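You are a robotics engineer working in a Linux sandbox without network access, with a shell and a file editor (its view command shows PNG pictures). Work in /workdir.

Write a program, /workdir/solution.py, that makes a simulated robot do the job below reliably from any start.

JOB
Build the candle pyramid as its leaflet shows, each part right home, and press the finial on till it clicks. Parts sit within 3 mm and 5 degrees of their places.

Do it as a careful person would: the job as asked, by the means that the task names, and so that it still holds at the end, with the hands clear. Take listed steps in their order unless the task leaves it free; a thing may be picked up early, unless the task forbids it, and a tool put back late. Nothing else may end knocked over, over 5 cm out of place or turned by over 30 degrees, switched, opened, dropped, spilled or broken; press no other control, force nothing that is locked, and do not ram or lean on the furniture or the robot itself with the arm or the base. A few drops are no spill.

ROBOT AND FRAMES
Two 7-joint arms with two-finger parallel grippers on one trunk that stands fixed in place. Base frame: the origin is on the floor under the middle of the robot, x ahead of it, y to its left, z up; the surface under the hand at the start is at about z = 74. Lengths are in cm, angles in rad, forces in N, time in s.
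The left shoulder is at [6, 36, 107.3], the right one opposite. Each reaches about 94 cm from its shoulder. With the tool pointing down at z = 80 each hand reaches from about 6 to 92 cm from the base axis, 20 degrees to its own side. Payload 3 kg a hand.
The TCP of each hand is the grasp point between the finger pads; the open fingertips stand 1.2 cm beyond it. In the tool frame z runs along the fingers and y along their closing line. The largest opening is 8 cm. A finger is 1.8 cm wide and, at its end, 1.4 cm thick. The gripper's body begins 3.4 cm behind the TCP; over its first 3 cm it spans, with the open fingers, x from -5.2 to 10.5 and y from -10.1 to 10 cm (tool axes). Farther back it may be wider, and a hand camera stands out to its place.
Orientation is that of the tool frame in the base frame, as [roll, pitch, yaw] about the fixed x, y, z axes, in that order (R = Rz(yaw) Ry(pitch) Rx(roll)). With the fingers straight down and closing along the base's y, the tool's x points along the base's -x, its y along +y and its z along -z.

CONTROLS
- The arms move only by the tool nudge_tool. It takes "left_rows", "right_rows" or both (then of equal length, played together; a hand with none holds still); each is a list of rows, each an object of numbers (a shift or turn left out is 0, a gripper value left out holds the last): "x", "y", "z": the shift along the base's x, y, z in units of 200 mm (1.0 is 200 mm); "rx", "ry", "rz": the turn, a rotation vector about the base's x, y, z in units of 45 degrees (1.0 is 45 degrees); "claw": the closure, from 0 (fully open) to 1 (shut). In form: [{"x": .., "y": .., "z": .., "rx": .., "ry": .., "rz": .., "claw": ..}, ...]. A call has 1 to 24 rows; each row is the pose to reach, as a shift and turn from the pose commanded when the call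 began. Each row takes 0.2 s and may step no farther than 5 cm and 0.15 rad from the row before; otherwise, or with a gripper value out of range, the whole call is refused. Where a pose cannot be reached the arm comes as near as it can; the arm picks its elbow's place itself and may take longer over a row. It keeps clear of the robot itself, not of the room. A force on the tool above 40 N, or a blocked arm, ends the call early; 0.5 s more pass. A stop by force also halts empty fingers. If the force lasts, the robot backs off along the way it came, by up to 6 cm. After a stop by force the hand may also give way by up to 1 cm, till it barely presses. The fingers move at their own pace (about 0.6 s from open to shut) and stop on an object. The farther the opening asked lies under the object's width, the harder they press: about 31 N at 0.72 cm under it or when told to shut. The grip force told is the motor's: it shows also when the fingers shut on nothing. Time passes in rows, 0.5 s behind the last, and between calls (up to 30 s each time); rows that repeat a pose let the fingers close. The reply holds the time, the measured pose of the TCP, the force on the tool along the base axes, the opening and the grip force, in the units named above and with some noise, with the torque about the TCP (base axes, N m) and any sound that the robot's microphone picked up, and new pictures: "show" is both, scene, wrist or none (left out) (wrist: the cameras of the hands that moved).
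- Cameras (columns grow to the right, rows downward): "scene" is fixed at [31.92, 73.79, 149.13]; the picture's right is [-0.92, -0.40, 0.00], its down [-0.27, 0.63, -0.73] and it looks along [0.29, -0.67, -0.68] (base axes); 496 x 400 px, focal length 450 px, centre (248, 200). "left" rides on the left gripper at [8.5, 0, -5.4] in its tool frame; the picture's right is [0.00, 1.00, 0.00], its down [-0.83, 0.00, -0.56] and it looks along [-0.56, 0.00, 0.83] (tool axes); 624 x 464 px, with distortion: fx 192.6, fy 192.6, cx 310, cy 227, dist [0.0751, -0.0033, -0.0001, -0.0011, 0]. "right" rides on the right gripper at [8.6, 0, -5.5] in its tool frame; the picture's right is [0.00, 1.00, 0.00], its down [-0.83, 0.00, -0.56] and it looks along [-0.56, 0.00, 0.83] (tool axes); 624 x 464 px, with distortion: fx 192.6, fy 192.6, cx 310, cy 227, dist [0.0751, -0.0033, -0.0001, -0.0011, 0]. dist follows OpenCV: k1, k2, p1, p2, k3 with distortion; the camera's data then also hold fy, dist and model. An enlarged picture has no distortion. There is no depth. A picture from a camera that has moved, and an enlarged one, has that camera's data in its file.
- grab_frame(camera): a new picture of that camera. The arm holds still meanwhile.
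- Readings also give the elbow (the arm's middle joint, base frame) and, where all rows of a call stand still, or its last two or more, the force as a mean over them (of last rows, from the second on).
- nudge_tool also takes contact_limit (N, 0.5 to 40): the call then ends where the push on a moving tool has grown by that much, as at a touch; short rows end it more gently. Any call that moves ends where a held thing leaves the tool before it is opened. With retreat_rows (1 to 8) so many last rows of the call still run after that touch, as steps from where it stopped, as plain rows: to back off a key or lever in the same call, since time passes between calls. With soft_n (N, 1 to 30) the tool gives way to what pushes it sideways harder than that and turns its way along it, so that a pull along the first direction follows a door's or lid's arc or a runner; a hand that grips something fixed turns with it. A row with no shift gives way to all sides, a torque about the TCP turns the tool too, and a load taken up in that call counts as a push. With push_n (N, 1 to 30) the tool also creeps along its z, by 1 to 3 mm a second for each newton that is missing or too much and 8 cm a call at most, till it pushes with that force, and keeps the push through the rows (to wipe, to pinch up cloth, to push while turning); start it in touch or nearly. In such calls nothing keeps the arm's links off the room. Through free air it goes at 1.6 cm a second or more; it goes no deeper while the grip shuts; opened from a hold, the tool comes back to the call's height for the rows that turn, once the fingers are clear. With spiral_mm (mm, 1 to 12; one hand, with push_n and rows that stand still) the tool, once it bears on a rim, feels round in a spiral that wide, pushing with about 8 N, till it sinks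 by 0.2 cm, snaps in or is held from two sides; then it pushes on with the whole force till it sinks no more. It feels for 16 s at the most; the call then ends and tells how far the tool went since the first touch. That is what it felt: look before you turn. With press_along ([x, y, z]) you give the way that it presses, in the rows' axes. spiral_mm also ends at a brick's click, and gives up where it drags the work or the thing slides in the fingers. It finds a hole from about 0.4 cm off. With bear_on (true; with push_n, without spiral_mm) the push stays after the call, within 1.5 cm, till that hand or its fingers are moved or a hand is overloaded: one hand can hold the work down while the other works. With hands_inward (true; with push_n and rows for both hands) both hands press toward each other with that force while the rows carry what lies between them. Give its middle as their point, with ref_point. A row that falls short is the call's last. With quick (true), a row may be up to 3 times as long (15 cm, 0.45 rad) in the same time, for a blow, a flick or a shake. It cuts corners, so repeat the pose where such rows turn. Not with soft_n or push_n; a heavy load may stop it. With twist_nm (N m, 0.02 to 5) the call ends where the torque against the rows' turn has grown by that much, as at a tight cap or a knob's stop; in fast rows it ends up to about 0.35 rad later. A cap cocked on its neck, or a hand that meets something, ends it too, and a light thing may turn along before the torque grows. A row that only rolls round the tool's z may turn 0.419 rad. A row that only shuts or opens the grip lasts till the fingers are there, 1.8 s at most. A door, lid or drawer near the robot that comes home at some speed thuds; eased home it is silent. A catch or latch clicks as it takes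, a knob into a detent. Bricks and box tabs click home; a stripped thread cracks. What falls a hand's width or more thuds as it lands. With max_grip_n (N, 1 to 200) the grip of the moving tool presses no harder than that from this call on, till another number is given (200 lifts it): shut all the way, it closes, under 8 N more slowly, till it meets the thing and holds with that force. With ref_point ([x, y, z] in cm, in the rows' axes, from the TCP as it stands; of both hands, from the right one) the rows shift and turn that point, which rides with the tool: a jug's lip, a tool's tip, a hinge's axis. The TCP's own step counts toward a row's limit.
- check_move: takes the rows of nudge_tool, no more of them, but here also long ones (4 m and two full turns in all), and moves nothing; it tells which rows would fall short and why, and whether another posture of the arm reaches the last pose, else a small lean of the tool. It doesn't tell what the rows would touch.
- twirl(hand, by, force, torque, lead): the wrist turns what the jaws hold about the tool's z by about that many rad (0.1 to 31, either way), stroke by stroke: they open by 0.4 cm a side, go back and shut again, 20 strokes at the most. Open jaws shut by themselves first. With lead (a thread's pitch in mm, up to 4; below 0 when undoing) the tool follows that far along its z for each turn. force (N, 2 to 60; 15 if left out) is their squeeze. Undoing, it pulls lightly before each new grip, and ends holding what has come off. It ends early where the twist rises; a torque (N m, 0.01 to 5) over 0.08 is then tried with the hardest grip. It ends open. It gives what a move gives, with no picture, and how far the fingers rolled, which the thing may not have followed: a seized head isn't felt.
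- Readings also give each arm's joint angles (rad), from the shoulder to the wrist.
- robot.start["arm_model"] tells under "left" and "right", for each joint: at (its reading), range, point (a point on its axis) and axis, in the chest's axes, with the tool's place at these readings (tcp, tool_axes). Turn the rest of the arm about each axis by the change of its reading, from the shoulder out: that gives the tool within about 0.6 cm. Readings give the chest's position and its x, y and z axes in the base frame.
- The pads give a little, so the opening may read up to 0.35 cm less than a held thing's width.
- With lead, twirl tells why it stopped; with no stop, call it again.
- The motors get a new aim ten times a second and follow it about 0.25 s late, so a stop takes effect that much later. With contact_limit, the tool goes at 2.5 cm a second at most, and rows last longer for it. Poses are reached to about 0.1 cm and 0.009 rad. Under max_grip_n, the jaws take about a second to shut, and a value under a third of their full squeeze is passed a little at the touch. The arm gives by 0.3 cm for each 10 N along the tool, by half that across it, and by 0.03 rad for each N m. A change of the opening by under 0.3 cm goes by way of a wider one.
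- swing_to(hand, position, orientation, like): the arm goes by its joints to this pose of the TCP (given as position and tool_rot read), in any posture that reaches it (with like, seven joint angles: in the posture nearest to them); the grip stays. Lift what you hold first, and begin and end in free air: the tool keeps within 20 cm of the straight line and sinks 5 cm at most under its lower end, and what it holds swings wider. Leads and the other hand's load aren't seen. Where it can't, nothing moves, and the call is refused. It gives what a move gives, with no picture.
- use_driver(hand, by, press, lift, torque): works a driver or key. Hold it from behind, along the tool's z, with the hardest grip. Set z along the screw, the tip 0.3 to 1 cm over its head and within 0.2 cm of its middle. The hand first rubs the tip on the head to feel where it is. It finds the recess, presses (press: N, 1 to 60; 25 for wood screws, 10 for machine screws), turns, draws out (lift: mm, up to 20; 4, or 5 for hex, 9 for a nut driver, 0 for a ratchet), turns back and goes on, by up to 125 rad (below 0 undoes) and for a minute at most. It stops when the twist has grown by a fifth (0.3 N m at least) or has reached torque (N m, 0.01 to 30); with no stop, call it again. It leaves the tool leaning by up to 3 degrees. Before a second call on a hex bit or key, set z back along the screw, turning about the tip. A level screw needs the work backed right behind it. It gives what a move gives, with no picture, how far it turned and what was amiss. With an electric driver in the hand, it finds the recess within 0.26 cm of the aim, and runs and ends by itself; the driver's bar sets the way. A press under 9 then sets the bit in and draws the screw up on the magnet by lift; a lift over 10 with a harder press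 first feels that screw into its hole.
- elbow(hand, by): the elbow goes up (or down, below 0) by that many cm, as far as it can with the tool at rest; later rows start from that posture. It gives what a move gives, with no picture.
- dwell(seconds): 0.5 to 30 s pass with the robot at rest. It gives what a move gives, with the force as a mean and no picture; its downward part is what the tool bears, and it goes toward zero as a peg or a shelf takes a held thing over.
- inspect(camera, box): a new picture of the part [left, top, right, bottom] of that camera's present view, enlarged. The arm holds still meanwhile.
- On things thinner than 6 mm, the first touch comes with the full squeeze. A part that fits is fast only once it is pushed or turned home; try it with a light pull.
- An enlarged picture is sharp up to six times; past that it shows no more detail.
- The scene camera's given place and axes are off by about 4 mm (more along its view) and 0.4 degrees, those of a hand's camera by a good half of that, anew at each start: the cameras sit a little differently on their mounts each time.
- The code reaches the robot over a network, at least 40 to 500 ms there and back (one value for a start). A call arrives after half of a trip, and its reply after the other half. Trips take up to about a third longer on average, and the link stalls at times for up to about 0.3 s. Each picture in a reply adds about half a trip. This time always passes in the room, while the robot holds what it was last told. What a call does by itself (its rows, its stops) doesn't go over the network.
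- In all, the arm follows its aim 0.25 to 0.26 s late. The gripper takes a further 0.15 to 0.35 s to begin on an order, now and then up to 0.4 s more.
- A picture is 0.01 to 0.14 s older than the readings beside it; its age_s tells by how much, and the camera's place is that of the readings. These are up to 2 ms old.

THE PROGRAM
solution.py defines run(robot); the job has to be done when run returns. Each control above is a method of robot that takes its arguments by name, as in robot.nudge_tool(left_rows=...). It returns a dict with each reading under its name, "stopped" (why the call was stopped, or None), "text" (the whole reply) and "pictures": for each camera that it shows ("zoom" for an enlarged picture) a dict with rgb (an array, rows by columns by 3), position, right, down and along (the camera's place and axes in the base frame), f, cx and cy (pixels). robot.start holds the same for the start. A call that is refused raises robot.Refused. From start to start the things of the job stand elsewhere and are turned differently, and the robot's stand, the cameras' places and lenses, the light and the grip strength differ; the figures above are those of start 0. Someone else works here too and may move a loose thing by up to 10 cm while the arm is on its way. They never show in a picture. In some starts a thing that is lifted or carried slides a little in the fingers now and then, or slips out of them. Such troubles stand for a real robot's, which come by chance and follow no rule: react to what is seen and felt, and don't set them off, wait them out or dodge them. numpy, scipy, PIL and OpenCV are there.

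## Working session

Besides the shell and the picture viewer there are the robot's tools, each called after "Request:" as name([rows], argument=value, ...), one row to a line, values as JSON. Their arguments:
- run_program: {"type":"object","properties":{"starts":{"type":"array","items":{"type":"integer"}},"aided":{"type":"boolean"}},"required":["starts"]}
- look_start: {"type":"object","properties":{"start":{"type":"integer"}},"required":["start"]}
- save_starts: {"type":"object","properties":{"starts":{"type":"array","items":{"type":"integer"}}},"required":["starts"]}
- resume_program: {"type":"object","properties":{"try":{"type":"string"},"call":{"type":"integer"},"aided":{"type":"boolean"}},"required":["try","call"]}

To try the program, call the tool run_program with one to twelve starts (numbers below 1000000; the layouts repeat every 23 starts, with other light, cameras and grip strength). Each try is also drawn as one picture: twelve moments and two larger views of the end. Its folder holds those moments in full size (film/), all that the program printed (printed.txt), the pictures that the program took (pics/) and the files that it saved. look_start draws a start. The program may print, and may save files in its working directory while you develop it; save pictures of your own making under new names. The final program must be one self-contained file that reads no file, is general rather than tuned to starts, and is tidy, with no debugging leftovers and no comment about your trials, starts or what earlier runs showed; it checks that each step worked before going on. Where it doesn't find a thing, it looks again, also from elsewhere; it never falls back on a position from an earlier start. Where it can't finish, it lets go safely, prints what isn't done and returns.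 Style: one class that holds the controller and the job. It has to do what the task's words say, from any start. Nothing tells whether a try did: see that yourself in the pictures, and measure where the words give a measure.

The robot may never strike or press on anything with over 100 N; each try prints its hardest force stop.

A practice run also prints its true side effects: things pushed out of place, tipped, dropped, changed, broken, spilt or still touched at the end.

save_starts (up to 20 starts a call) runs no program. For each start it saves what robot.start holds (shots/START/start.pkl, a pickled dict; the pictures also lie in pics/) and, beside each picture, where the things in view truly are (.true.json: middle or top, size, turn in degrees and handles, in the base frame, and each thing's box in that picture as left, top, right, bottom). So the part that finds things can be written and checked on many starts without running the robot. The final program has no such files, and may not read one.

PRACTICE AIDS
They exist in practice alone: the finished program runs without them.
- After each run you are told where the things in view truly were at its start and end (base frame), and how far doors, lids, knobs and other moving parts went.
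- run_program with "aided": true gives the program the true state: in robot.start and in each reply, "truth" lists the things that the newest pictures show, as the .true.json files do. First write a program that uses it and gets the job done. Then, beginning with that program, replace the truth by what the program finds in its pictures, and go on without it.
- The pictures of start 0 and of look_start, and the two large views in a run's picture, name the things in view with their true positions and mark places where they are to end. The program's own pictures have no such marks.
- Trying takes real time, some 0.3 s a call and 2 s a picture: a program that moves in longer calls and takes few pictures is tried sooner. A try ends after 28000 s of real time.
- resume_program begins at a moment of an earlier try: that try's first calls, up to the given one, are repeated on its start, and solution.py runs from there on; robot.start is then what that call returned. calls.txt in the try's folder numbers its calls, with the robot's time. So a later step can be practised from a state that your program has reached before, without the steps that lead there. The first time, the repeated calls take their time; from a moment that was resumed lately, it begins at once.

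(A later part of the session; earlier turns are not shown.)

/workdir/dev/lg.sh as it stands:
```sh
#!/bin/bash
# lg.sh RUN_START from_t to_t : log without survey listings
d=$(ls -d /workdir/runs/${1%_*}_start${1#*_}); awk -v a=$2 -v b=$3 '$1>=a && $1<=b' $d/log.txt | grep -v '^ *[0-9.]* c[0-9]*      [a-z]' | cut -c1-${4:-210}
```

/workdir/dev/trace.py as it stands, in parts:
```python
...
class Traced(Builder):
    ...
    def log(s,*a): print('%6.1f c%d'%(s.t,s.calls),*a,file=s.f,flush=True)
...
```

Request:
run_program(starts=[1,2,3,4,13,14,15,16])

```text
start 1: the program ran to its end; ended at 1930 s after 1131 calls; force stops 0; side effects: none; picture: runs/017_start1/film.png
truly, at the start (base frame, cm): pyramid base middle [67.2, 9.6, 76.6], turned -91.0 degrees; turntable middle [63.4, 39.2, 83.4], turned -95.0 degrees; wooden fir tree middle [47.1, 49.6, 77.0], turned -73.0 degrees; wooden toadstool middle [49.7, 17.2, 76.3], turned -28.0 degrees; wooden acorn middle [52.4, 10.3, 76.6], turned 67.0 degrees; candle middle [79.1, 46.7, 78.1], turned -92.0 degrees; candle middle [78.9, 41.2, 78.1], turned -92.0 degrees; candle middle [78.7, 35.7, 78.1], turned -92.0 degrees; candle middle [78.6, 30.2, 78.1], turned -92.0 degrees; turned pillar middle [66.1, 30.6, 81.9], turned -92.0 degrees; turned pillar middle [72.1, 30.4, 81.9], turned -92.0 degrees; bridge bar middle [70.7, -23.8, 75.6], turned 3.0 degrees; vane hub middle [57.1, -25.8, 75.8], turned -174.0 degrees; vane middle [51.6, -12.3, 76.7], turned -87.0 degrees; vane middle [56.7, -12.0, 76.7], turned -87.0 degrees; vane middle [61.9, -11.8, 76.7], turned -87.0 degrees
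truly, at the end (base frame, cm): pyramid base middle [65.1, 13.0, 76.6], turned -107.0 degrees; turntable middle [65.1, 13.0, 84.9], turned -120.0 degrees; wooden fir tree middle [61.6, 15.0, 80.2], turned 66.0 degrees; wooden toadstool middle [65.1, 9.0, 79.5], turned -173.0 degrees; wooden acorn middle [68.6, 15.0, 79.8], turned 167.0 degrees; candle middle [55.7, 14.2, 76.9], turned 9.0 degrees; candle middle [27.1, 0.4, 71.1], turned 113.0 degrees; candle middle [73.0, 16.3, 79.6], turned -140.0 degrees; candle middle [69.8, 5.8, 79.6], turned 63.0 degrees; turned pillar middle [66.1, 30.6, 81.9], turned -92.0 degrees; turned pillar middle [72.1, 30.4, 81.9], turned -92.0 degrees; bridge bar middle [49.6, -7.4, 77.5], turned 23.0 degrees; vane hub middle [37.3, -13.9, 74.2], turned -153.0 degrees; vane middle [29.9, -1.7, 73.2], turned -70.0 degrees; vane middle [34.7, 0.3, 74.5], turned -68.0 degrees; vane middle [39.3, 2.3, 75.8], turned -68.0 degrees
Setback: the candle is not where it was expected
Setback: no candle is in sight
Setback: no candle is in sight
Setback: no candle is in sight
Setback: no grip brings the candle home
Setback: the base is not in sight
Setback: the base is not in sight
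Setback: the base is not in sight
Setback: the base is not in sight
Setback: the base is not in sight
Setback: the base is not in sight
Setback: the base is not in sight
Setback: the base is not in sight
Setback: the base is not in sight
Not done: turntable, fir tree, toadstool, acorn, candle, pillar, bridge bar, hub, vane, finial.
t 1930 cpu 248

start 2: the program ran to its end; ended at 2644 s after 1637 calls; force stops 0; side effects: pyr candle1 is still touched; picture: runs/017_start2/film.png
truly, at the start (base frame, cm): pyramid base middle [64.7, 9.3, 76.6], turned -169.0 degrees; turntable middle [93.3, 25.8, 82.5], turned 150.0 degrees; wooden fir tree middle [45.1, 31.9, 77.0], turned 121.0 degrees; wooden toadstool middle [64.5, 38.1, 77.2], turned 115.0 degrees; wooden acorn middle [69.8, 40.0, 77.5], turned -37.0 degrees; candle middle [76.0, 46.0, 78.1], turned -90.0 degrees; candle middle [76.0, 40.5, 78.1], turned -90.0 degrees; candle middle [76.0, 35.0, 78.1], turned -90.0 degrees; candle middle [76.0, 29.5, 78.1], turned -90.0 degrees; turned pillar middle [63.5, 29.5, 81.9], turned -90.0 degrees; turned pillar middle [69.5, 29.5, 81.9], turned -90.0 degrees; bridge bar middle [72.9, -32.9, 75.3], turned 143.0 degrees; vane hub middle [54.7, -36.3, 74.9], turned 50.0 degrees; vane middle [51.0, -12.5, 76.7], turned -90.0 degrees; vane middle [56.2, -12.5, 76.7], turned -90.0 degrees; vane middle [61.4, -12.5, 76.7], turned -90.0 degrees
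truly, at the end (base frame, cm): pyramid base middle [64.7, 9.5, 76.6], turned -169.0 degrees; turntable middle [64.7, 9.4, 84.9], turned -51.0 degrees; wooden fir tree middle [61.6, 6.9, 80.2], turned -52.0 degrees; wooden toadstool middle [68.4, 8.0, 79.5], turned -12.0 degrees; wooden acorn middle [64.1, 13.4, 79.8], turned -58.0 degrees; candle middle [76.0, 46.0, 78.1], turned -90.0 degrees; candle middle [45.9, 41.9, 104.1], turned -50.0 degrees; candle middle [50.5, -32.1, 75.2], turned 178.0 degrees; candle middle [60.6, 1.9, 79.6], turned 160.0 degrees; turned pillar middle [63.5, 29.5, 81.9], turned -90.0 degrees; turned pillar middle [69.5, 29.5, 81.9], turned -90.0 degrees; bridge bar middle [72.9, -32.9, 75.3], turned 143.0 degrees; vane hub middle [54.7, -36.3, 74.9], turned 50.0 degrees; vane middle [51.0, -12.5, 76.7], turned -90.0 degrees; vane middle [56.2, -12.5, 76.7], turned -90.0 degrees; vane middle [61.4, -12.5, 76.7], turned -90.0 degrees
Setback: the acorn slipped out of the fingers
Setback: the candle is not where it was expected
Not done: candle, pillar, bridge bar, hub, vane, finial.
t 2644 cpu 211

start 3: the program ran to its end; ended at 2349 s after 1457 calls; force stops 0; side effects: none; picture: runs/017_start3/film.png
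truly, at the start (base frame, cm): pyramid base middle [66.2, 6.4, 76.6], turned -83.0 degrees; turntable middle [65.5, 37.5, 83.4], turned -90.0 degrees; wooden fir tree middle [52.6, 44.7, 77.9], turned 31.0 degrees; wooden toadstool middle [83.6, 35.9, 75.3], turned 114.0 degrees; wooden acorn middle [56.3, 22.8, 77.5], turned 116.0 degrees; candle middle [76.0, 41.0, 78.1], turned -90.0 degrees; candle middle [76.0, 35.5, 78.1], turned -90.0 degrees; candle middle [76.0, 30.0, 78.1], turned -90.0 degrees; candle middle [76.0, 24.5, 78.1], turned -90.0 degrees; turned pillar middle [63.5, 24.5, 81.9], turned -90.0 degrees; turned pillar middle [69.5, 24.5, 81.9], turned -90.0 degrees; bridge bar middle [69.5, -30.0, 75.6], turned 0.0 degrees; vane hub middle [66.3, -46.4, 74.9], turned -124.0 degrees; vane middle [48.4, -2.0, 74.7], turned -73.0 degrees; vane middle [56.2, -17.5, 76.7], turned -90.0 degrees; vane middle [61.4, -17.5, 76.7], turned -90.0 degrees
truly, at the end (base frame, cm): pyramid base middle [66.3, 6.7, 76.6], turned -82.0 degrees; turntable middle [66.3, 6.6, 84.9], turned 112.0 degrees; wooden fir tree middle [65.7, 2.7, 80.2], turned 41.0 degrees; wooden toadstool middle [59.2, 33.6, 77.2], turned 17.0 degrees; wooden acorn middle [63.2, 9.1, 79.8], turned 97.0 degrees; candle middle [68.2, 6.9, 77.9], turned -154.0 degrees; candle middle [72.2, 26.6, 75.6], turned -146.0 degrees; candle middle [60.5, 0.3, 79.6], turned 108.0 degrees; candle middle [72.1, 13.0, 79.6], turned -162.0 degrees; turned pillar middle [63.5, 24.5, 81.9], turned -90.0 degrees; turned pillar middle [69.5, 24.5, 81.9], turned -90.0 degrees; bridge bar middle [69.5, -30.0, 75.6], turned 0.0 degrees; vane hub middle [66.3, -46.4, 74.9], turned -124.0 degrees; vane middle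 [48.4, -2.0, 74.7], turned -73.0 degrees; vane middle [56.2, -17.5, 76.7], turned -90.0 degrees; vane middle [61.4, -17.5, 76.7], turned -90.0 degrees
solution.py:1842: UserWarning: Gimbal lock detected. Setting third angle to zero since it is not possible to uniquely determine all angles.
  def fetch(s,m): s.act('fetch',m)
Setback: the candle is not where it was expected
Setback: something is in the way of the candle
Setback: the candle is not where it was expected
Setback: no grip brings the candle home
Setback: no grip brings the candle home
Setback: no grip brings the candle home
Setback: no grip brings the candle home
Setback: no grip brings the candle home
Setback: no grip brings the candle home
Setback: no grip brings the candle home
Setback: no grip brings the candle home
Setback: the turntable is not where it was expected
Setback: the toadstool would not go in
Setback: the toadstool would not go in
Not done: fir tree, toadstool, acorn, candle, pillar, bridge bar, hub, vane, finial.
t 2349 cpu 221

start 4: the program ran to its end; ended at 842 s after 407 calls; force stops 0; side effects: none; picture: runs/017_start4/film.png
truly, at the start (base frame, cm): pyramid base middle [70.4, 8.8, 76.6], turned -86.0 degrees; turntable middle [65.6, 43.1, 83.4], turned -14.0 degrees; wooden fir tree middle [54.9, 32.8, 77.9], turned 13.0 degrees; wooden toadstool middle [87.1, 34.5, 76.3], turned 77.0 degrees; wooden acorn middle [90.4, 26.0, 76.6], turned 58.0 degrees; candle middle [81.0, 46.0, 78.1], turned -90.0 degrees; candle middle [81.0, 40.5, 78.1], turned -90.0 degrees; candle middle [81.0, 35.0, 78.1], turned -90.0 degrees; candle middle [81.0, 29.5, 78.1], turned -90.0 degrees; turned pillar middle [68.5, 29.5, 81.9], turned -90.0 degrees; turned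 pillar middle [74.5, 29.5, 81.9], turned -90.0 degrees; bridge bar middle [75.7, -24.8, 75.6], turned 21.0 degrees; vane hub middle [61.1, -35.4, 74.9], turned -141.0 degrees; vane middle [55.6, -16.6, 75.6], turned -92.0 degrees; vane middle [61.2, -12.5, 76.7], turned -90.0 degrees; vane middle [50.8, 16.5, 74.7], turned 69.0 degrees
truly, at the end (base frame, cm): pyramid base middle [70.4, 8.8, 76.6], turned -86.0 degrees; turntable middle [70.4, 8.8, 84.9], turned 5.0 degrees; wooden fir tree middle [66.7, 10.5, 80.2], turned -96.0 degrees; wooden toadstool middle [70.7, 4.8, 79.5], turned -27.0 degrees; wooden acorn middle [90.4, 26.0, 76.6], turned 58.0 degrees; candle middle [81.0, 46.0, 78.1], turned -90.0 degrees; candle middle [81.0, 40.5, 78.1], turned -90.0 degrees; candle middle [81.0, 35.0, 78.1], turned -90.0 degrees; candle middle [81.0, 29.5, 78.1], turned -90.0 degrees; turned pillar middle [68.5, 29.5, 81.9], turned -90.0 degrees; turned pillar middle [74.5, 29.5, 81.9], turned -90.0 degrees; bridge bar middle [75.7, -24.8, 75.6], turned 21.0 degrees; vane hub middle [61.1, -35.4, 74.9], turned -141.0 degrees; vane middle [55.6, -16.6, 75.6], turned -92.0 degrees; vane middle [61.2, -12.5, 76.7], turned -90.0 degrees; vane middle [50.8, 16.5, 74.7], turned 69.0 degrees
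Setback: no grip brings the acorn home
Setback: no grip brings the acorn home
Setback: no grip brings the acorn home
Setback: no grip brings the acorn home
Setback: no grip brings the acorn home
Setback: no grip brings the acorn home
Setback: no grip brings the acorn home
Setback: no grip brings the acorn home
Setback: no grip brings the acorn home
Setback: no grip brings the acorn home
Setback: no grip brings the acorn home
Setback: no grip brings the acorn home
Setback: no grip brings the acorn home
Setback: no grip brings the acorn home
Not done: acorn, candle, pillar, bridge bar, hub, vane, finial.
t 842 cpu 164

start 13: the program ran to its end; ended at 413 s after 210 calls; force stops 0; side effects: pyr acorn is still touched; picture: runs/017_start13/film.png
truly, at the start (base frame, cm): pyramid base middle [65.5, -3.6, 76.6], turned -91.0 degrees; turntable middle [65.5, 27.5, 83.4], turned -90.0 degrees; wooden fir tree middle [56.7, 12.2, 77.9], turned -46.0 degrees; wooden toadstool middle [88.5, 20.9, 76.3], turned -23.0 degrees; wooden acorn middle [46.4, 27.3, 76.6], turned -78.0 degrees; candle middle [76.0, 31.0, 78.1], turned -90.0 degrees; candle middle [76.0, 25.5, 78.1], turned -90.0 degrees; candle middle [76.0, 20.0, 78.1], turned -90.0 degrees; candle middle [76.0, 14.5, 78.1], turned -90.0 degrees; turned pillar middle [63.5, 14.5, 81.9], turned -90.0 degrees; turned pillar middle [69.5, 14.5, 81.9], turned -90.0 degrees; bridge bar middle [64.5, -45.0, 75.6], turned -103.0 degrees; vane hub middle [53.4, -44.9, 75.8], turned -61.0 degrees; vane middle [46.1, -28.8, 74.9], turned -88.0 degrees; vane middle [48.0, -9.4, 74.7], turned 64.0 degrees; vane middle [84.2, -6.8, 74.7], turned -28.0 degrees
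truly, at the end (base frame, cm): pyramid base middle [64.2, -2.8, 76.6], turned -91.0 degrees; turntable middle [64.2, -2.8, 84.9], turned -151.0 degrees; wooden fir tree middle [62.3, 0.6, 80.2], turned -139.0 degrees; wooden acorn middle [51.4, -42.3, 106.3], turned -150.0 degrees; candle middle [76.0, 31.0, 78.1], turned -90.0 degrees; candle middle [76.0, 25.5, 78.1], turned -90.0 degrees; candle middle [76.0, 20.0, 78.1], turned -90.0 degrees; candle middle [76.0, 14.5, 78.1], turned -90.0 degrees; turned pillar middle [63.5, 14.5, 81.9], turned -90.0 degrees; turned pillar middle [69.5, 14.5, 81.9], turned -90.0 degrees; bridge bar middle [64.5, -45.0, 75.6], turned -103.0 degrees; vane hub middle [53.4, -44.9, 75.8], turned -61.0 degrees; vane middle [46.1, -28.8, 74.9], turned -88.0 degrees; vane middle [48.0, -9.4, 74.7], turned 64.0 degrees; vane middle [84.2, -6.8, 74.7], turned -28.0 degrees; vane middle [66.6, -27.5, 76.7], turned -90.0 degrees
Setback: the acorn would not go in
Setback: the base is not in sight
solve_arm(arm,arm.tool[None])[0][0],1))
    ~~~~~~~~~~~~~~^^^^^^^^^^^^^^^^^^^
  File "solution.py", line 1303, in travel
    cost += 8 * np.mean(length((spots - self.centre())[:, :2]) < 13)
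                                        ~~~~~~~~~~~^^
  File "solution.py", line 1207, in centre
    return self.all_of(BASE)[0].place[:3, 3]
           ~~~~~~~~~~~~~~~~~^^^
IndexError: list index out of range

t 413 cpu 60

start 14: the program ran to its end; ended at 2478 s after 1575 calls; force stops 0; side effects: pyr candle1 is still touched; picture: runs/017_start14/film.png
truly, at the start (base frame, cm): pyramid base middle [66.0, 5.0, 76.6], turned -90.0 degrees; turntable middle [63.6, 36.3, 83.4], turned 154.0 degrees; wooden fir tree middle [54.8, 49.8, 77.0], turned 107.0 degrees; wooden toadstool middle [49.4, 27.7, 77.2], turned 139.0 degrees; wooden acorn middle [48.9, 16.5, 76.6], turned -13.0 degrees; candle middle [76.0, 41.0, 78.1], turned -90.0 degrees; candle middle [76.0, 35.5, 78.1], turned -90.0 degrees; candle middle [76.0, 30.0, 78.1], turned -90.0 degrees; candle middle [76.0, 24.5, 78.1], turned -90.0 degrees; turned pillar middle [63.5, 24.5, 81.9], turned -90.0 degrees; turned pillar middle [69.5, 24.5, 81.9], turned -90.0 degrees; bridge bar middle [60.5, -39.7, 75.4], turned 84.0 degrees; vane hub middle [76.9, -37.2, 75.6], turned -152.0 degrees; vane middle [48.3, 4.5, 74.7], turned 105.0 degrees; vane middle [46.0, -23.7, 74.7], turned 84.0 degrees; vane middle [61.8, -18.7, 76.7], turned -91.0 degrees
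truly, at the end (base frame, cm): pyramid base middle [66.0, 5.0, 76.6], turned -90.0 degrees; turntable middle [66.0, 5.0, 84.9], turned -91.0 degrees; wooden fir tree middle [67.9, 1.6, 80.2], turned -62.0 degrees; wooden toadstool middle [68.0, 8.4, 79.5], turned 134.0 degrees; wooden acorn middle [62.0, 5.1, 79.8], turned -117.0 degrees; candle middle [76.0, 41.0, 78.1], turned -90.0 degrees; candle middle [46.2, 42.2, 104.0], turned -124.0 degrees; candle middle [72.6, -0.5, 79.6], turned -10.0 degrees; candle middle [59.5, -0.5, 79.6], turned -134.0 degrees; turned pillar middle [63.6, 24.5, 81.9], turned -90.0 degrees; turned pillar middle [69.6, 24.5, 81.9], turned -90.0 degrees; bridge bar middle [60.5, -39.7, 75.4], turned 84.0 degrees; vane hub middle [76.9, -37.2, 75.6], turned -152.0 degrees; vane middle [48.3, 4.5, 74.7], turned 105.0 degrees; vane middle [46.0, -23.7, 74.7], turned 84.0 degrees; vane middle [61.8, -18.7, 76.7], turned -91.0 degrees
Setback: the right arm fell short of its aim
Setback: the candle slipped out of the fingers
Not done: candle, pillar, bridge bar, hub, vane, finial.
t 2478 cpu 203

start 15: the program ran to its end; ended at 2176 s after 1128 calls; force stops 0; side effects: pyr candle1 on the floor; picture: runs/017_start15/film.png
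truly, at the start (base frame, cm): pyramid base middle [66.0, 0.0, 76.6], turned -90.0 degrees; turntable middle [63.0, 32.2, 83.4], turned -179.0 degrees; wooden fir tree middle [58.0, 16.4, 77.9], turned 44.0 degrees; wooden toadstool middle [47.5, 8.7, 76.3], turned 50.0 degrees; wooden acorn middle [46.3, 20.9, 76.6], turned 55.0 degrees; candle middle [76.0, 36.0, 78.1], turned -90.0 degrees; candle middle [76.0, 30.5, 78.1], turned -90.0 degrees; candle middle [76.0, 25.0, 78.1], turned -90.0 degrees; candle middle [76.0, 19.5, 78.1], turned -90.0 degrees; turned pillar middle [63.5, 19.5, 81.9], turned -90.0 degrees; turned pillar middle [69.5, 19.5, 81.9], turned -90.0 degrees; bridge bar middle [68.2, -40.5, 75.6], turned -127.0 degrees; vane hub middle [46.4, -46.5, 74.9], turned 138.0 degrees; vane middle [51.0, -22.5, 76.7], turned -90.0 degrees; vane middle [56.2, -22.5, 76.7], turned -90.0 degrees; vane middle [48.5, -1.3, 74.7], turned 60.0 degrees
truly, at the end (base frame, cm): pyramid base middle [66.3, 0.6, 76.6], turned -86.0 degrees; turntable middle [66.3, 0.6, 84.9], turned -112.0 degrees; wooden fir tree middle [69.5, 3.0, 80.2], turned -136.0 degrees; wooden toadstool middle [66.3, 4.3, 78.5], turned 135.0 degrees; wooden acorn middle [66.8, -3.4, 79.8], turned 77.0 degrees; candle middle [72.5, 6.6, 79.6], turned 77.0 degrees; candle middle [21.3, -31.8, 0.7], turned -117.0 degrees; candle middle [73.3, -4.4, 79.6], turned 34.0 degrees; candle middle [59.3, 5.6, 79.6], turned -76.0 degrees; turned pillar middle [63.5, 19.5, 81.9], turned -90.0 degrees; turned pillar middle [69.5, 19.4, 81.9], turned -90.0 degrees; bridge bar middle [68.3, -40.5, 75.5], turned -127.0 degrees; vane hub middle [46.4, -46.5, 74.9], turned 138.0 degrees; vane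 middle [51.1, -22.6, 76.7], turned -90.0 degrees; vane middle [56.2, -22.5, 76.7], turned -90.0 degrees; vane middle [48.5, -1.3, 74.7], turned 60.0 degrees
solution.py:1842: UserWarning: Gimbal lock detected. Setting third angle to zero since it is not possible to uniquely determine all angles.
  def fetch(s,m): s.act('fetch',m)
solution.py:1844: UserWarning: Gimbal lock detected. Setting third angle to zero since it is not possible to uniquely determine all angles.
  def lay_down(s,m): s.act('lay_down',m)
Setback: the candle would not go in
Setback: the candle is not where it was expected
Setback: no candle is in sight
Setback: no candle is in sight
Setback: no candle is in sight
Setback: no candle is in sight
Setback: no candle is in sight
Setback: no candle is in sight
Setback: no candle is in sight
Setback: no grip brings the candle home
Setback: the turntable is not where it was expected
Setback: the toadstool is not where it was expected
Setback: no grip brings the toadstool home
Setback: no grip brings the toadstool home
Not done: toadstool, candle, pillar, bridge bar, hub, vane, finial.
t 2176 cpu 227

start 16: the program ran to its end; ended at 1811 s after 1085 calls; force stops 0; side effects: pyr vane0 is still touched; picture: runs/017_start16/film.png
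truly, at the start (base frame, cm): pyramid base middle [64.3, 6.4, 76.6], turned 173.0 degrees; turntable middle [86.2, 19.8, 82.9], turned 175.0 degrees; wooden fir tree middle [48.4, 15.9, 77.0], turned -71.0 degrees; wooden toadstool middle [68.4, 43.9, 77.2], turned 176.0 degrees; wooden acorn middle [48.7, 25.2, 77.5], turned -74.0 degrees; candle middle [76.0, 41.0, 78.1], turned -90.0 degrees; candle middle [76.0, 35.5, 78.1], turned -90.0 degrees; candle middle [76.0, 30.0, 78.1], turned -90.0 degrees; candle middle [76.0, 24.5, 78.1], turned -90.0 degrees; turned pillar middle [63.5, 24.5, 81.9], turned -90.0 degrees; turned pillar middle [69.5, 24.5, 81.9], turned -90.0 degrees; bridge bar middle [70.9, -37.9, 75.4], turned -122.0 degrees; vane hub middle [48.6, -25.6, 75.8], turned -125.0 degrees; vane middle [47.1, -13.8, 75.2], turned 104.0 degrees; vane middle [55.8, -43.4, 74.7], turned 170.0 degrees; vane middle [61.4, -17.5, 76.7], turned -90.0 degrees
truly, at the end (base frame, cm): pyramid base middle [64.4, 6.1, 76.6], turned 173.0 degrees; turntable middle [64.4, 6.1, 84.9], turned 7.0 degrees; wooden fir tree middle [64.9, 2.1, 80.2], turned -63.0 degrees; wooden toadstool middle [67.6, 8.5, 79.5], turned 79.0 degrees; wooden acorn middle [60.7, 7.6, 79.8], turned 163.0 degrees; candle middle [58.1, 0.2, 79.6], turned -22.0 degrees; candle middle [70.7, 12.0, 79.6], turned 56.0 degrees; candle middle [69.1, -1.1, 79.6], turned -99.0 degrees; turned pillar middle [72.2, 5.1, 81.7], turned 139.0 degrees; turned pillar middle [56.7, 7.1, 81.7], turned 52.0 degrees; bridge bar middle [64.4, 6.1, 87.9], turned 173.0 degrees; vane hub middle [64.4, 6.1, 91.4], turned -142.0 degrees; vane middle [55.8, -47.8, 107.8], turned 128.0 degrees; vane middle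 [55.8, -43.4, 74.7], turned 170.0 degrees; vane middle [61.4, -17.5, 76.7], turned -90.0 degrees; vane middle [66.6, -17.5, 76.7], turned -90.0 degrees
Setback: the toadstool is not where it was expected
Setback: the left arm fell short of its aim
Setback: the left arm fell short of its aim
Setback: the right arm fell short of its aim
Setback: the vane is not where it was expected
~~~~~~~~~~^^^^^^^^^
  File "solution.py", line 1574, in move_aside
    return Record(**vars(self.best_move(thing, room, places, values)), aside=not due)
                         ~~~~~~~~~~~~~~^^^^^^^^^^^^^^^^^^^^^^^^^^^^^
  File "solution.py", line 1542, in best_move
    if chunk[0].cost + 1.5 > best.cost:
       ^^^^^^^^^^^^^
AttributeError: 'types.SimpleNamespace' object has no attribute 'cost'

t 1811 cpu 162
```

```bash
cd /workdir; cat > dev/ev.sh <<'E'
#!/bin/bash
# ev.sh RUN_START [from to]: main events only
d=/workdir/runs/${1%_*}_start${1#*_}; awk -v a=${2:-0} -v b=${3:-99999} '$1>=a && $1<=b' $d/log.txt | grep -E 'FETCH|SEAT|LAY_DOWN|TROUBLE|SURVEY|NOTE|FAILED|heard|stock|SETBACK' | sed -E 's/ grip \(.*goal/ goal/; s/ cpu [0-9]+//; s/ c[0-9]+ / /; s/cmd.*heard/heard/; s/\[.*\] d .*\] / /; s/RuntimeError//' | cut -c1-130
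E
chmod +x dev/ev.sh; dev/ev.sh 017_14 0 520
```

```text
   0.0 SURVEY
  22.1 stock#0 missing []
  58.6 stock#24 missing []
  58.6 FETCH turntable left cost 0.0 seat 0  goal (66.07 4.92 76.44 | -0.1 -0.0 -135.0)
  81.2 SEAT turntable left cost 0.0 seat 0  goal (66.07 4.92 76.44 | -0.0 0.1 -60.0)
 112.0   NOTE turntable 0 off [ 0.01 -0.03  0.04] 0.2 deg
 112.0 FETCH acorn right cost 3.2 seat 0  goal (62.04 4.86 77.28 | 0.0 0.1 0.1)
 139.6 SEAT acorn right cost 2.3 seat 0  goal (62.04 4.86 77.28 | 0.0 0.1 0.1)
 173.2   NOTE acorn 0 off [-0.    0.03 -0.  ] 1.1 deg
 173.2 FETCH toadstool left cost 0.8 seat 0  goal (68.11 8.34 77.23 | -0.1 -0.1 -119.9)
 192.9 SEAT toadstool left cost 0.1 seat 0  goal (68.11 8.34 77.23 | -0.1 -0.1 -119.9)
 231.6   NOTE toadstool 0 off [ 0.01 -0.06  0.07] 0.6 deg
 231.6 FETCH fir tree left cost 7.8 seat 0  goal (68.08 1.43 77.25 | 0.2 -0.0 -104.5)
 255.0 LAY_DOWN fir tree left cost 12.1 seat None  goal (54.75 -27.25 74.92 | 0.0 0.0 75.0)
 273.8 FETCH fir tree right cost 1.9 seat 0  goal (68.08 1.43 77.25 | -0.1 0.2 120.5)
 299.6 SEAT fir tree right cost 1.2 seat 0  goal (68.08 1.43 77.25 | -0.1 0.2 120.5)
 332.6   NOTE fir tree 0 off [-0.07 -0.01  0.05] 0.3 deg
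 332.6 FETCH candle left cost 0.6 seat 1  goal (59.45 -0.67 76.52 | -0.1 0.0 -89.9)
 354.4 SEAT candle left cost 0.0 seat 1  goal (59.45 -0.67 76.52 | -0.1 0.0 -89.9)
 388.7   NOTE candle 1 off [0.01 0.02 0.25] 0.7 deg
 388.7 FETCH candle left cost 0.0 seat 2  goal (72.69 10.40 76.54 | -0.0 -0.0 -180.0)
 410.2 SEAT candle left cost 0.0 seat 2  goal (72.69 10.40 76.54 | -0.0 -0.0 -180.0)
 436.5   NOTE candle None off [0. 0. 0.] 0.0 deg
 436.5 FETCH candle left cost 0.0 seat 2  goal (72.66 10.36 76.55 | -0.0 -0.0 -179.9)
 452.3 SEAT candle left cost 0.0 seat 2  goal (72.66 10.36 76.55 | -0.0 -0.0 -164.9)
 471.2   NOTE candle None off [0. 0. 0.] 0.0 deg
 471.2 FETCH candle left cost 0.0 seat 2  goal (72.66 10.39 76.55 | -0.0 -0.0 -179.9)
 487.7 SEAT candle left cost 0.0 seat 2  goal (72.66 10.39 76.55 | -0.1 0.0 -134.9)
 510.9   NOTE candle None off [0. 0. 0.] 0.0 deg
 510.9 FETCH candle left cost 0.0 seat 2  goal (72.68 10.41 76.53 | -0.1 0.0 -179.9)
```

View /workdir/runs/017_start1/film.png

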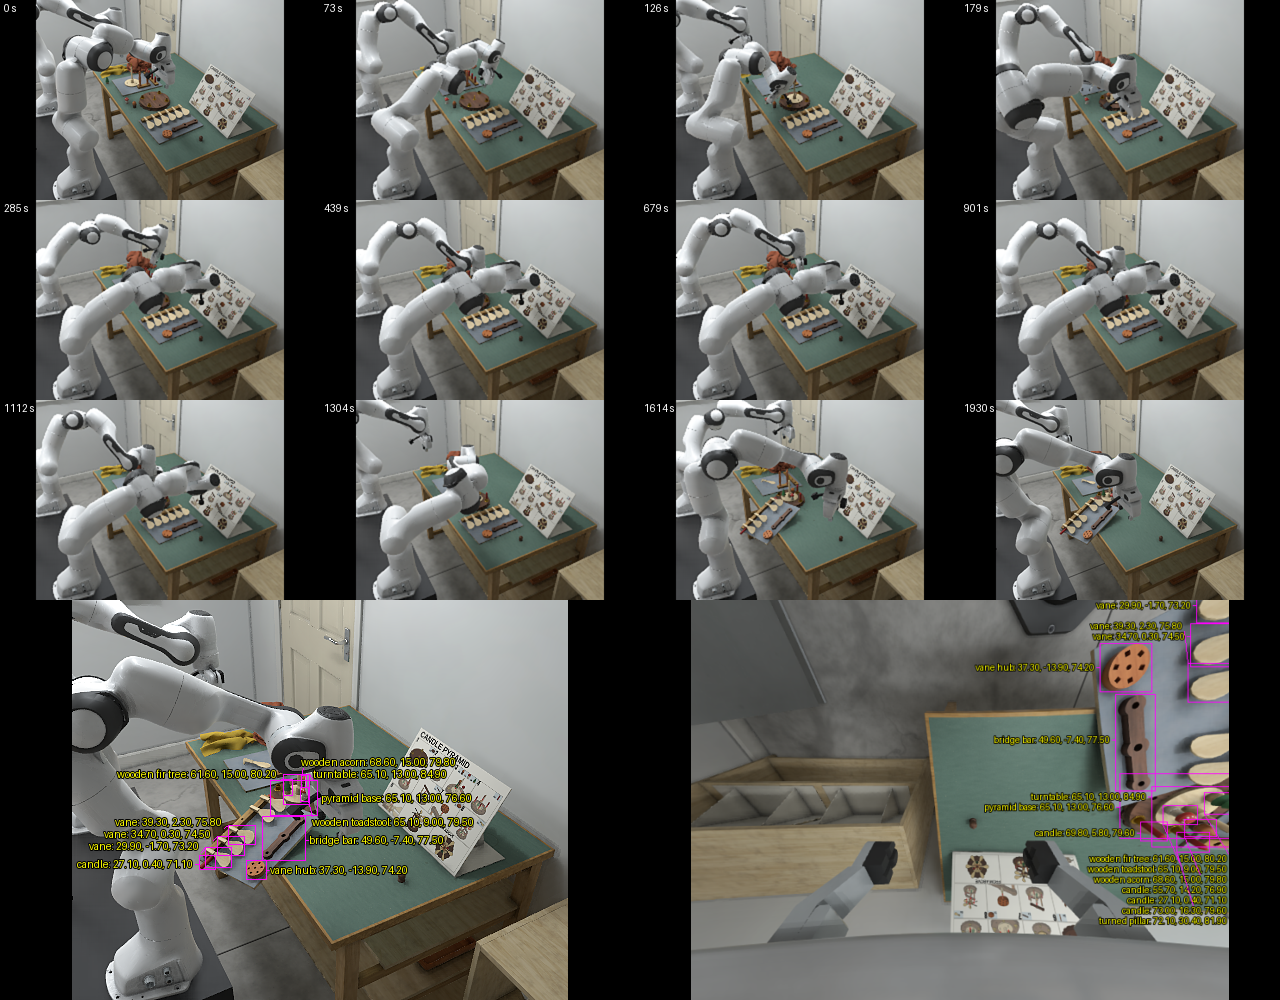

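```bash
cd /workdir && dev/lg.sh 017_14 332 437 200; cat dev/rp.py
```

```text
 332.6 c161   fit#63 turntable seated OK ['0.77/0.82'] [0.85 0.78] d [ 0.01  0.08 -0.  ] [ 0.  -0.  -0.3] (66.05 4.94 76.46 | -0.0 -0.1 -60.3)
 332.6 c161   fit#64 fir tree loose OK ['0.76/0.83'] [0.83 0.82] d [-0.07 -0.01  0.05] [ 0.3 -0.1 -0.4] (67.97 1.45 77.29 | -0.2 -0.2 120.0)
 332.6 c161   NOTE fir tree 0 off [-0.07 -0.01  0.05] 0.3 deg
 332.6 c161 FETCH candle left cost 0.6 seat 1  grip (0.13 0.00 4.72 | 180.0 -22.0 180.0) goal (59.45 -0.67 76.52 | -0.1 0.0 -89.9) cpu 48
 339.1 c162    travel left (76.14 24.43 94.17 | -179.7 -21.1 135.6) [ 0.3  0.9 -0.1  1.  -0.1  1.6 -0.6] planned [ 0.2  0.9 -0.   1.  -0.2  1.6 -0.5]
 339.1 c163   fit#65 candle loose OK ['0.64/0.76'] [0.76] d [ 0.04  0.03 -0.03] [ 0.3  0.2 -0. ] (76.12 24.41 75.47 | -0.3 -0.1 0.6)
 345.9 c166   fit#66 candle loose OK ['0.62/0.69'] [0.69] d [-0.   -0.01 -0.05] [ 0.4  0.1 -0.8] (76.12 24.40 75.42 | 0.1 -0.0 -0.1)
 352.4 c169    cmd l 2 {} (76.19 24.26 80.12 | -179.9 -22.0 134.6) F [-0.7, -0.6, 1.2] w 1.33 14.7
 354.4 c171   fit#67 candle held OK ['0.46/0.52'] [0.52] d [ 0.04  0.25 -0.11] [ 1.8  0.9 -0.1] (76.11 24.59 78.79 | 0.5 1.9 -45.5)
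 354.4 c171 SEAT candle left cost 0.0 seat 1  grip (0.14 -0.15 4.82 | -179.4 -20.1 179.9) goal (59.45 -0.67 76.52 | -0.1 0.0 -89.9) cpu 49
 360.4 c172    travel right (45.98 -42.00 106.02 | 179.9 0.2 179.9) [ 0.8 -0.7 -0.9  2.5 -0.6  1.2  0.3] planned [-0.1 -0.4 -0.1  2.5 -0.   1.  -0.1]
 367.4 c174    travel left (59.29 -0.70 86.16 | -178.9 -20.0 89.9) [ 0.6  0.7  0.1  1.6 -0.3  1.1 -0.7] planned [ 0.6  0.7  0.   1.6 -0.3  1.1 -0.7]
 367.4 c174    travel left (59.29 -0.70 86.16 | -178.9 -20.0 89.9) [ 0.6  0.7  0.1  1.6 -0.3  1.1 -0.7] planned [ 0.6  0.7  0.   1.6 -0.3  1.1 -0.7]
 373.7 c176    travel right (79.47 -14.06 93.31 | -179.9 50.4 -73.5) [ 2.8 -1.2 -2.3  1.   0.1  1.3 -1.7] planned [ 0.   1.   0.2  0.9  0.7  1.4 -2. ]
 373.7 c176    post right True [ 23. -23.  12.] [ 2.8 -1.2 -2.3  1.   0.1  1.3 -1.7]
 373.7 c178   fit#68 candle held OK ['0.61/0.66'] [0.7  0.61] d [-0.08 -0.   -0.23] [0.7 1.1 0.2] (59.31 -0.61 81.10 | -1.6 0.6 -89.7)
 373.7 c180   fit#69 base loose OK ['0.58/0.66'] [0.62 0.7 ] d [ 0.05  0.03 -0.02] [-0. -0. -0.] (66.09 4.90 74.11 | 0.0 -0.0 90.0)
 376.3 c181    bring () rest [-0.09  0.05 -0.02] 0.3 deg
 378.3 c182    bring () rest [ 0.04 -0.02 -0.03] 0.4 deg
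 378.3 c184   fit#70 base loose OK ['0.61/0.72'] [0.71 0.74] d [ 0.02 -0.    0.03] [0.  0.  0.1] (66.10 4.90 74.14 | 0.0 -0.0 90.1)
 378.3 c184   fit#71 candle held OK ['0.73/0.79'] [0.77 0.81] d [ 0.01 -0.02 -0.04] [-2.2  0.1  0.1] (59.56 -0.67 78.42 | 0.2 -2.0 -89.5)
 380.2 c185    bring () rest [0.   0.04 0.06] 0.3 deg
 384.2 c186    cmd l 16 {'contact_limit': 5} (59.40 -0.92 81.62 | 179.6 -21.5 90.4) F [-0.5, -0.5, -1.5] w 1.33 14.7 TOUCH 16 
 384.2 c186    bring (0.14, inf) rest [ 0.03 -0.03  0.31] 0.3 deg
 385.7 c187    cmd l 2 {} (59.40 -0.92 81.62 | 179.6 -21.5 90.4) F [-0.6, 0.2, 0.3] w 3.06 0.1
 388.7 c190   fit#72 base loose OK ['0.63/0.74'] [0.78 0.69] d [ 0.   -0.02  0.01] [-0.  -0.  -0.1] (66.11 4.87 74.15 | 0.0 -0.0 90.0)
 388.7 c190   fit#73 candle loose OK ['0.56/0.60'] [0.69 0.51] d [0.01 0.02 0.25] [ 0.6  0.3 -1. ] (59.53 -0.64 76.78 | -0.3 0.7 -90.5)
 388.7 c190   NOTE candle 1 off [0.01 0.02 0.25] 0.7 deg
 388.7 c190 FETCH candle left cost 0.0 seat 2  grip (-0.00 0.00 4.75 | 180.0 0.0 180.0) goal (72.69 10.40 76.54 | -0.0 -0.0 -180.0) cpu 52
 398.0 c192    travel left (76.09 30.00 87.31 | -179.6 -0.9 -102.5) [ 0.4  0.7 -0.4  1.6  0.3  0.9  1.2] planned [0.1 0.7 0.  1.6 0.  0.9 1.4]
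 398.0 c193   fit#74 candle loose OK ['0.62/0.73'] [0.73] d [-0.07  0.05 -0.08] [-0.3  0.6  0.9] (76.01 29.91 75.43 | -1.2 0.3 3.8)
 402.0 c196   fit#75 candle loose OK ['0.70/0.78'] [0.78] d [ 0.01  0.1  -0.01] [ 0.7 -0.4  0. ] (76.02 30.01 75.42 | -0.5 -0.1 3.8)
 408.2 c199    cmd l 2 {} (76.02 30.05 80.16 | 179.9 -0.4 -101.3) F [0.8, 0.4, -0.5] w 1.33 14.9
 410.2 c201   fit#76 candle held OK ['0.64/0.71'] [0.71] d [-0.07 -0.32 -0.05] [-4.1  1.1  0. ] (75.95 29.69 78.86 | 0.3 4.7 78.7)
 410.2 c201 SEAT candle left cost 0.0 seat 2  grip (-0.03 0.01 4.79 | -179.7 4.2 180.0) goal (72.69 10.40 76.54 | -0.0 -0.0 -180.0) cpu 52
 420.4 c203    travel left (72.77 10.42 88.49 | -179.8 4.4 -0.1) [ 0.1  0.8  0.4  1.4 -0.3  1.1 -2.6] planned [ 0.3  0.8  0.   1.4 -0.   1.1 -2.8]
 420.4 c203    post right True [ 10. -34.  12.] [ 2.8 -1.2 -2.3  1.   0.1  1.3 -1.7]
 420.4 c205   fit#77 candle held OK ['0.47/0.52'] [0.7  0.28] d [ 0.19  0.02 -0.06] [ 0.2 -0.4  0. ] (72.91 10.45 83.63 | -0.1 0.2 179.9)
 420.4 c207   fit#78 base loose OK ['0.50/0.59'] [0.6  0.58] d [-0.03 -0.01 -0.01] [ 0. -0.  0.] (66.08 4.86 74.14 | -0.0 -0.0 90.1)
 423.2 c208    bring () rest [ 0.03 -0.01  0.01] 0.3 deg
 426.2 c209    bring () rest [ 0.01  0.02 -0.01] 0.3 deg
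 426.2 c211   fit#79 base loose OK ['0.50/0.65'] [0.6  0.69] d [-0.   -0.03  0.02] [-0.  0. -0.] (66.07 4.83 74.16 | 0.0 -0.0 90.0)
 426.2 c211   fit#80 candle held OK ['0.63/0.69'] [0.64 0.76] d [-0.19  0.02 -0.21] [-0.1  4.2  0.1] (72.48 10.43 78.31 | -0.1 -4.0 -179.9)
 428.0 c212    bring () rest [0.   0.04 0.04] 0.3 deg
 431.9 c213    cmd l 15 {'contact_limit': 5} (72.34 10.32 81.68 | -179.9 0.3 0.0) F [-0.4, -0.5, -0.6] w 1.33 15.0 TOUCH 15 
 431.9 c213    bring (0.14, inf) rest [-0.01 -0.01  0.37] 0.2 deg
 433.5 c214    cmd l 2 {} (72.34 10.32 81.68 | -179.9 0.3 0.0) F [-0.8, 0.4, -0.4] w 3.03 0.0
 436.5 c217   fit#81 base loose OK ['0.56/0.65'] [0.58 0.74] d [-0. -0.  0.] [ 0. -0.  0.] (66.07 4.83 74.16 | 0.0 -0.0 90.1)
 436.5 c217   fit#82 candle loose OK ['0.66/0.72'] [0.75 0.69] d [0.03 0.02 0.42] [ 0.2 -0.4 -1.6] (72.69 10.38 76.97 | -0.3 0.4 178.5)
 436.5 c217   NOTE candle None off [0. 0. 0.] 0.0 deg
 436.5 c217 FETCH candle left cost 0.0 seat 2  grip (-0.00 0.00 4.75 | 180.0 0.0 180.0) goal (72.66 10.36 76.55 | -0.0 -0.0 -179.9) cpu 55
exec(open('/workdir/dev/load.py').read())
KINDS={k.name:k for k in [BASE,VANE_TRAY,CANDLE_TRAY,LEAFLET]+STEPS}
def rundir(r): return r if '/' in r else sorted(glob.glob('/workdir/runs/*_start%s'%r if '_' not in r else '/workdir/runs/%s_start%s'%tuple(r.split('_'))))[-1]
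def records(r):
    f=open(rundir(r)+'/fits.pkl','rb'); o=[]
    while True:
        try: o.append(pickle.load(f))
        except Exception: return o
_st=pickle.load(open('/workdir/shots/0/start.pkl','rb'))
def restore(r,d):
    """builder + views as they were at record d"""
    b=Builder(Record(start=_st)); pics=sorted(glob.glob(rundir(r)+'/pics/*_zoom.png'),key=lambda p:int(os.path.basename(p).split('_')[0]))
    b.things=[Record(kind=KINDS[n],place=p,seat=s,aside=False) for n,p,s in d['things']]; b.ground=d['ground']
    for a,x in zip(b.arms,d['arms']):
        vars(a).update({k:x[k] for k in('tool','opening','joints','tone','correction','shift','bias')}); a.load=b.things[x['load'][0]] if x['load'] else None
        a.grip=x['grip'] and Record(tool=x['grip'][0],width=x['grip'][1],cost=0)
    vs=[Record(arm=b.arms[v['arm']=='right'],reading=v['reading'],given=v['given'],place=v['place'],f=v['f'],centre=v['centre'],codes=None,ridges=None,index=v['index'],
        image=cv2.GaussianBlur(cv2.imread(pics[v['index']])[:,:,::-1].copy(),(0,0),.8),hands=[((FINGER,PALM,FITTINGS)[k],p) for k,p in v['hands']]) for v in d['views']]
    mark_known(vs,[]); l=sorted(glob.glob(rundir(r)+'/lay*.pkl'))
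    if l: x=pickle.load(open(l[0],'rb')); b.clutter=x['clutter']; b.table=x['table']
    return b,vs
if __name__=='__main__':
    r=sys.argv[1]; R=records(r); ims=[]
    for n in map(int,sys.argv[2:]):
        d=R[n]; b,vs=restore(r,d); t=b.things[d['thing']]; old=t.place; ok=b.refit(t,vs,d['about']); print(n,t.kind.name,ok,show(old),show(t.place))
        if len(vs)>3: vs=sorted(vs,key=lambda v:-v.f/pixels_of(v,old[:3,3])[1]*in_picture(v,pixels_of(v,old[:3,3])[0]))[:2]
        for v in vs:
            im=draw(v,[(t.kind.shape,old)],1,b.bodies(t),(0,0,255)); im=draw(v,[(t.kind.shape,t.place)],1,b.bodies(t),(255,255,0),im); cv2.putText(im,'%d %s'%(n,t.kind.name),(3,20),0,.7,(0,255,255),2); ims.append(im)
    sheet(ims,min(4,len(ims)) if len(ims)>6 else min(3,len(ims)),w=468 if len(ims)>6 else 624)
```

```bash
cd /workdir && export OMP_NUM_THREADS=1 && python dev/rp.py 017_14 76 80 82
```

```text
76 candle True (76.02 30.00 78.91 | 0.1 0.5 78.7) (75.95 29.69 78.86 | 0.3 4.7 78.7)
80 candle True (72.67 10.41 78.52 | -0.2 0.2 -180.0) (72.48 10.43 78.31 | -0.1 -4.0 -179.9)
82 candle True (72.66 10.36 76.55 | -0.0 -0.0 -179.9) (72.69 10.38 76.97 | -0.3 0.4 178.5)
```

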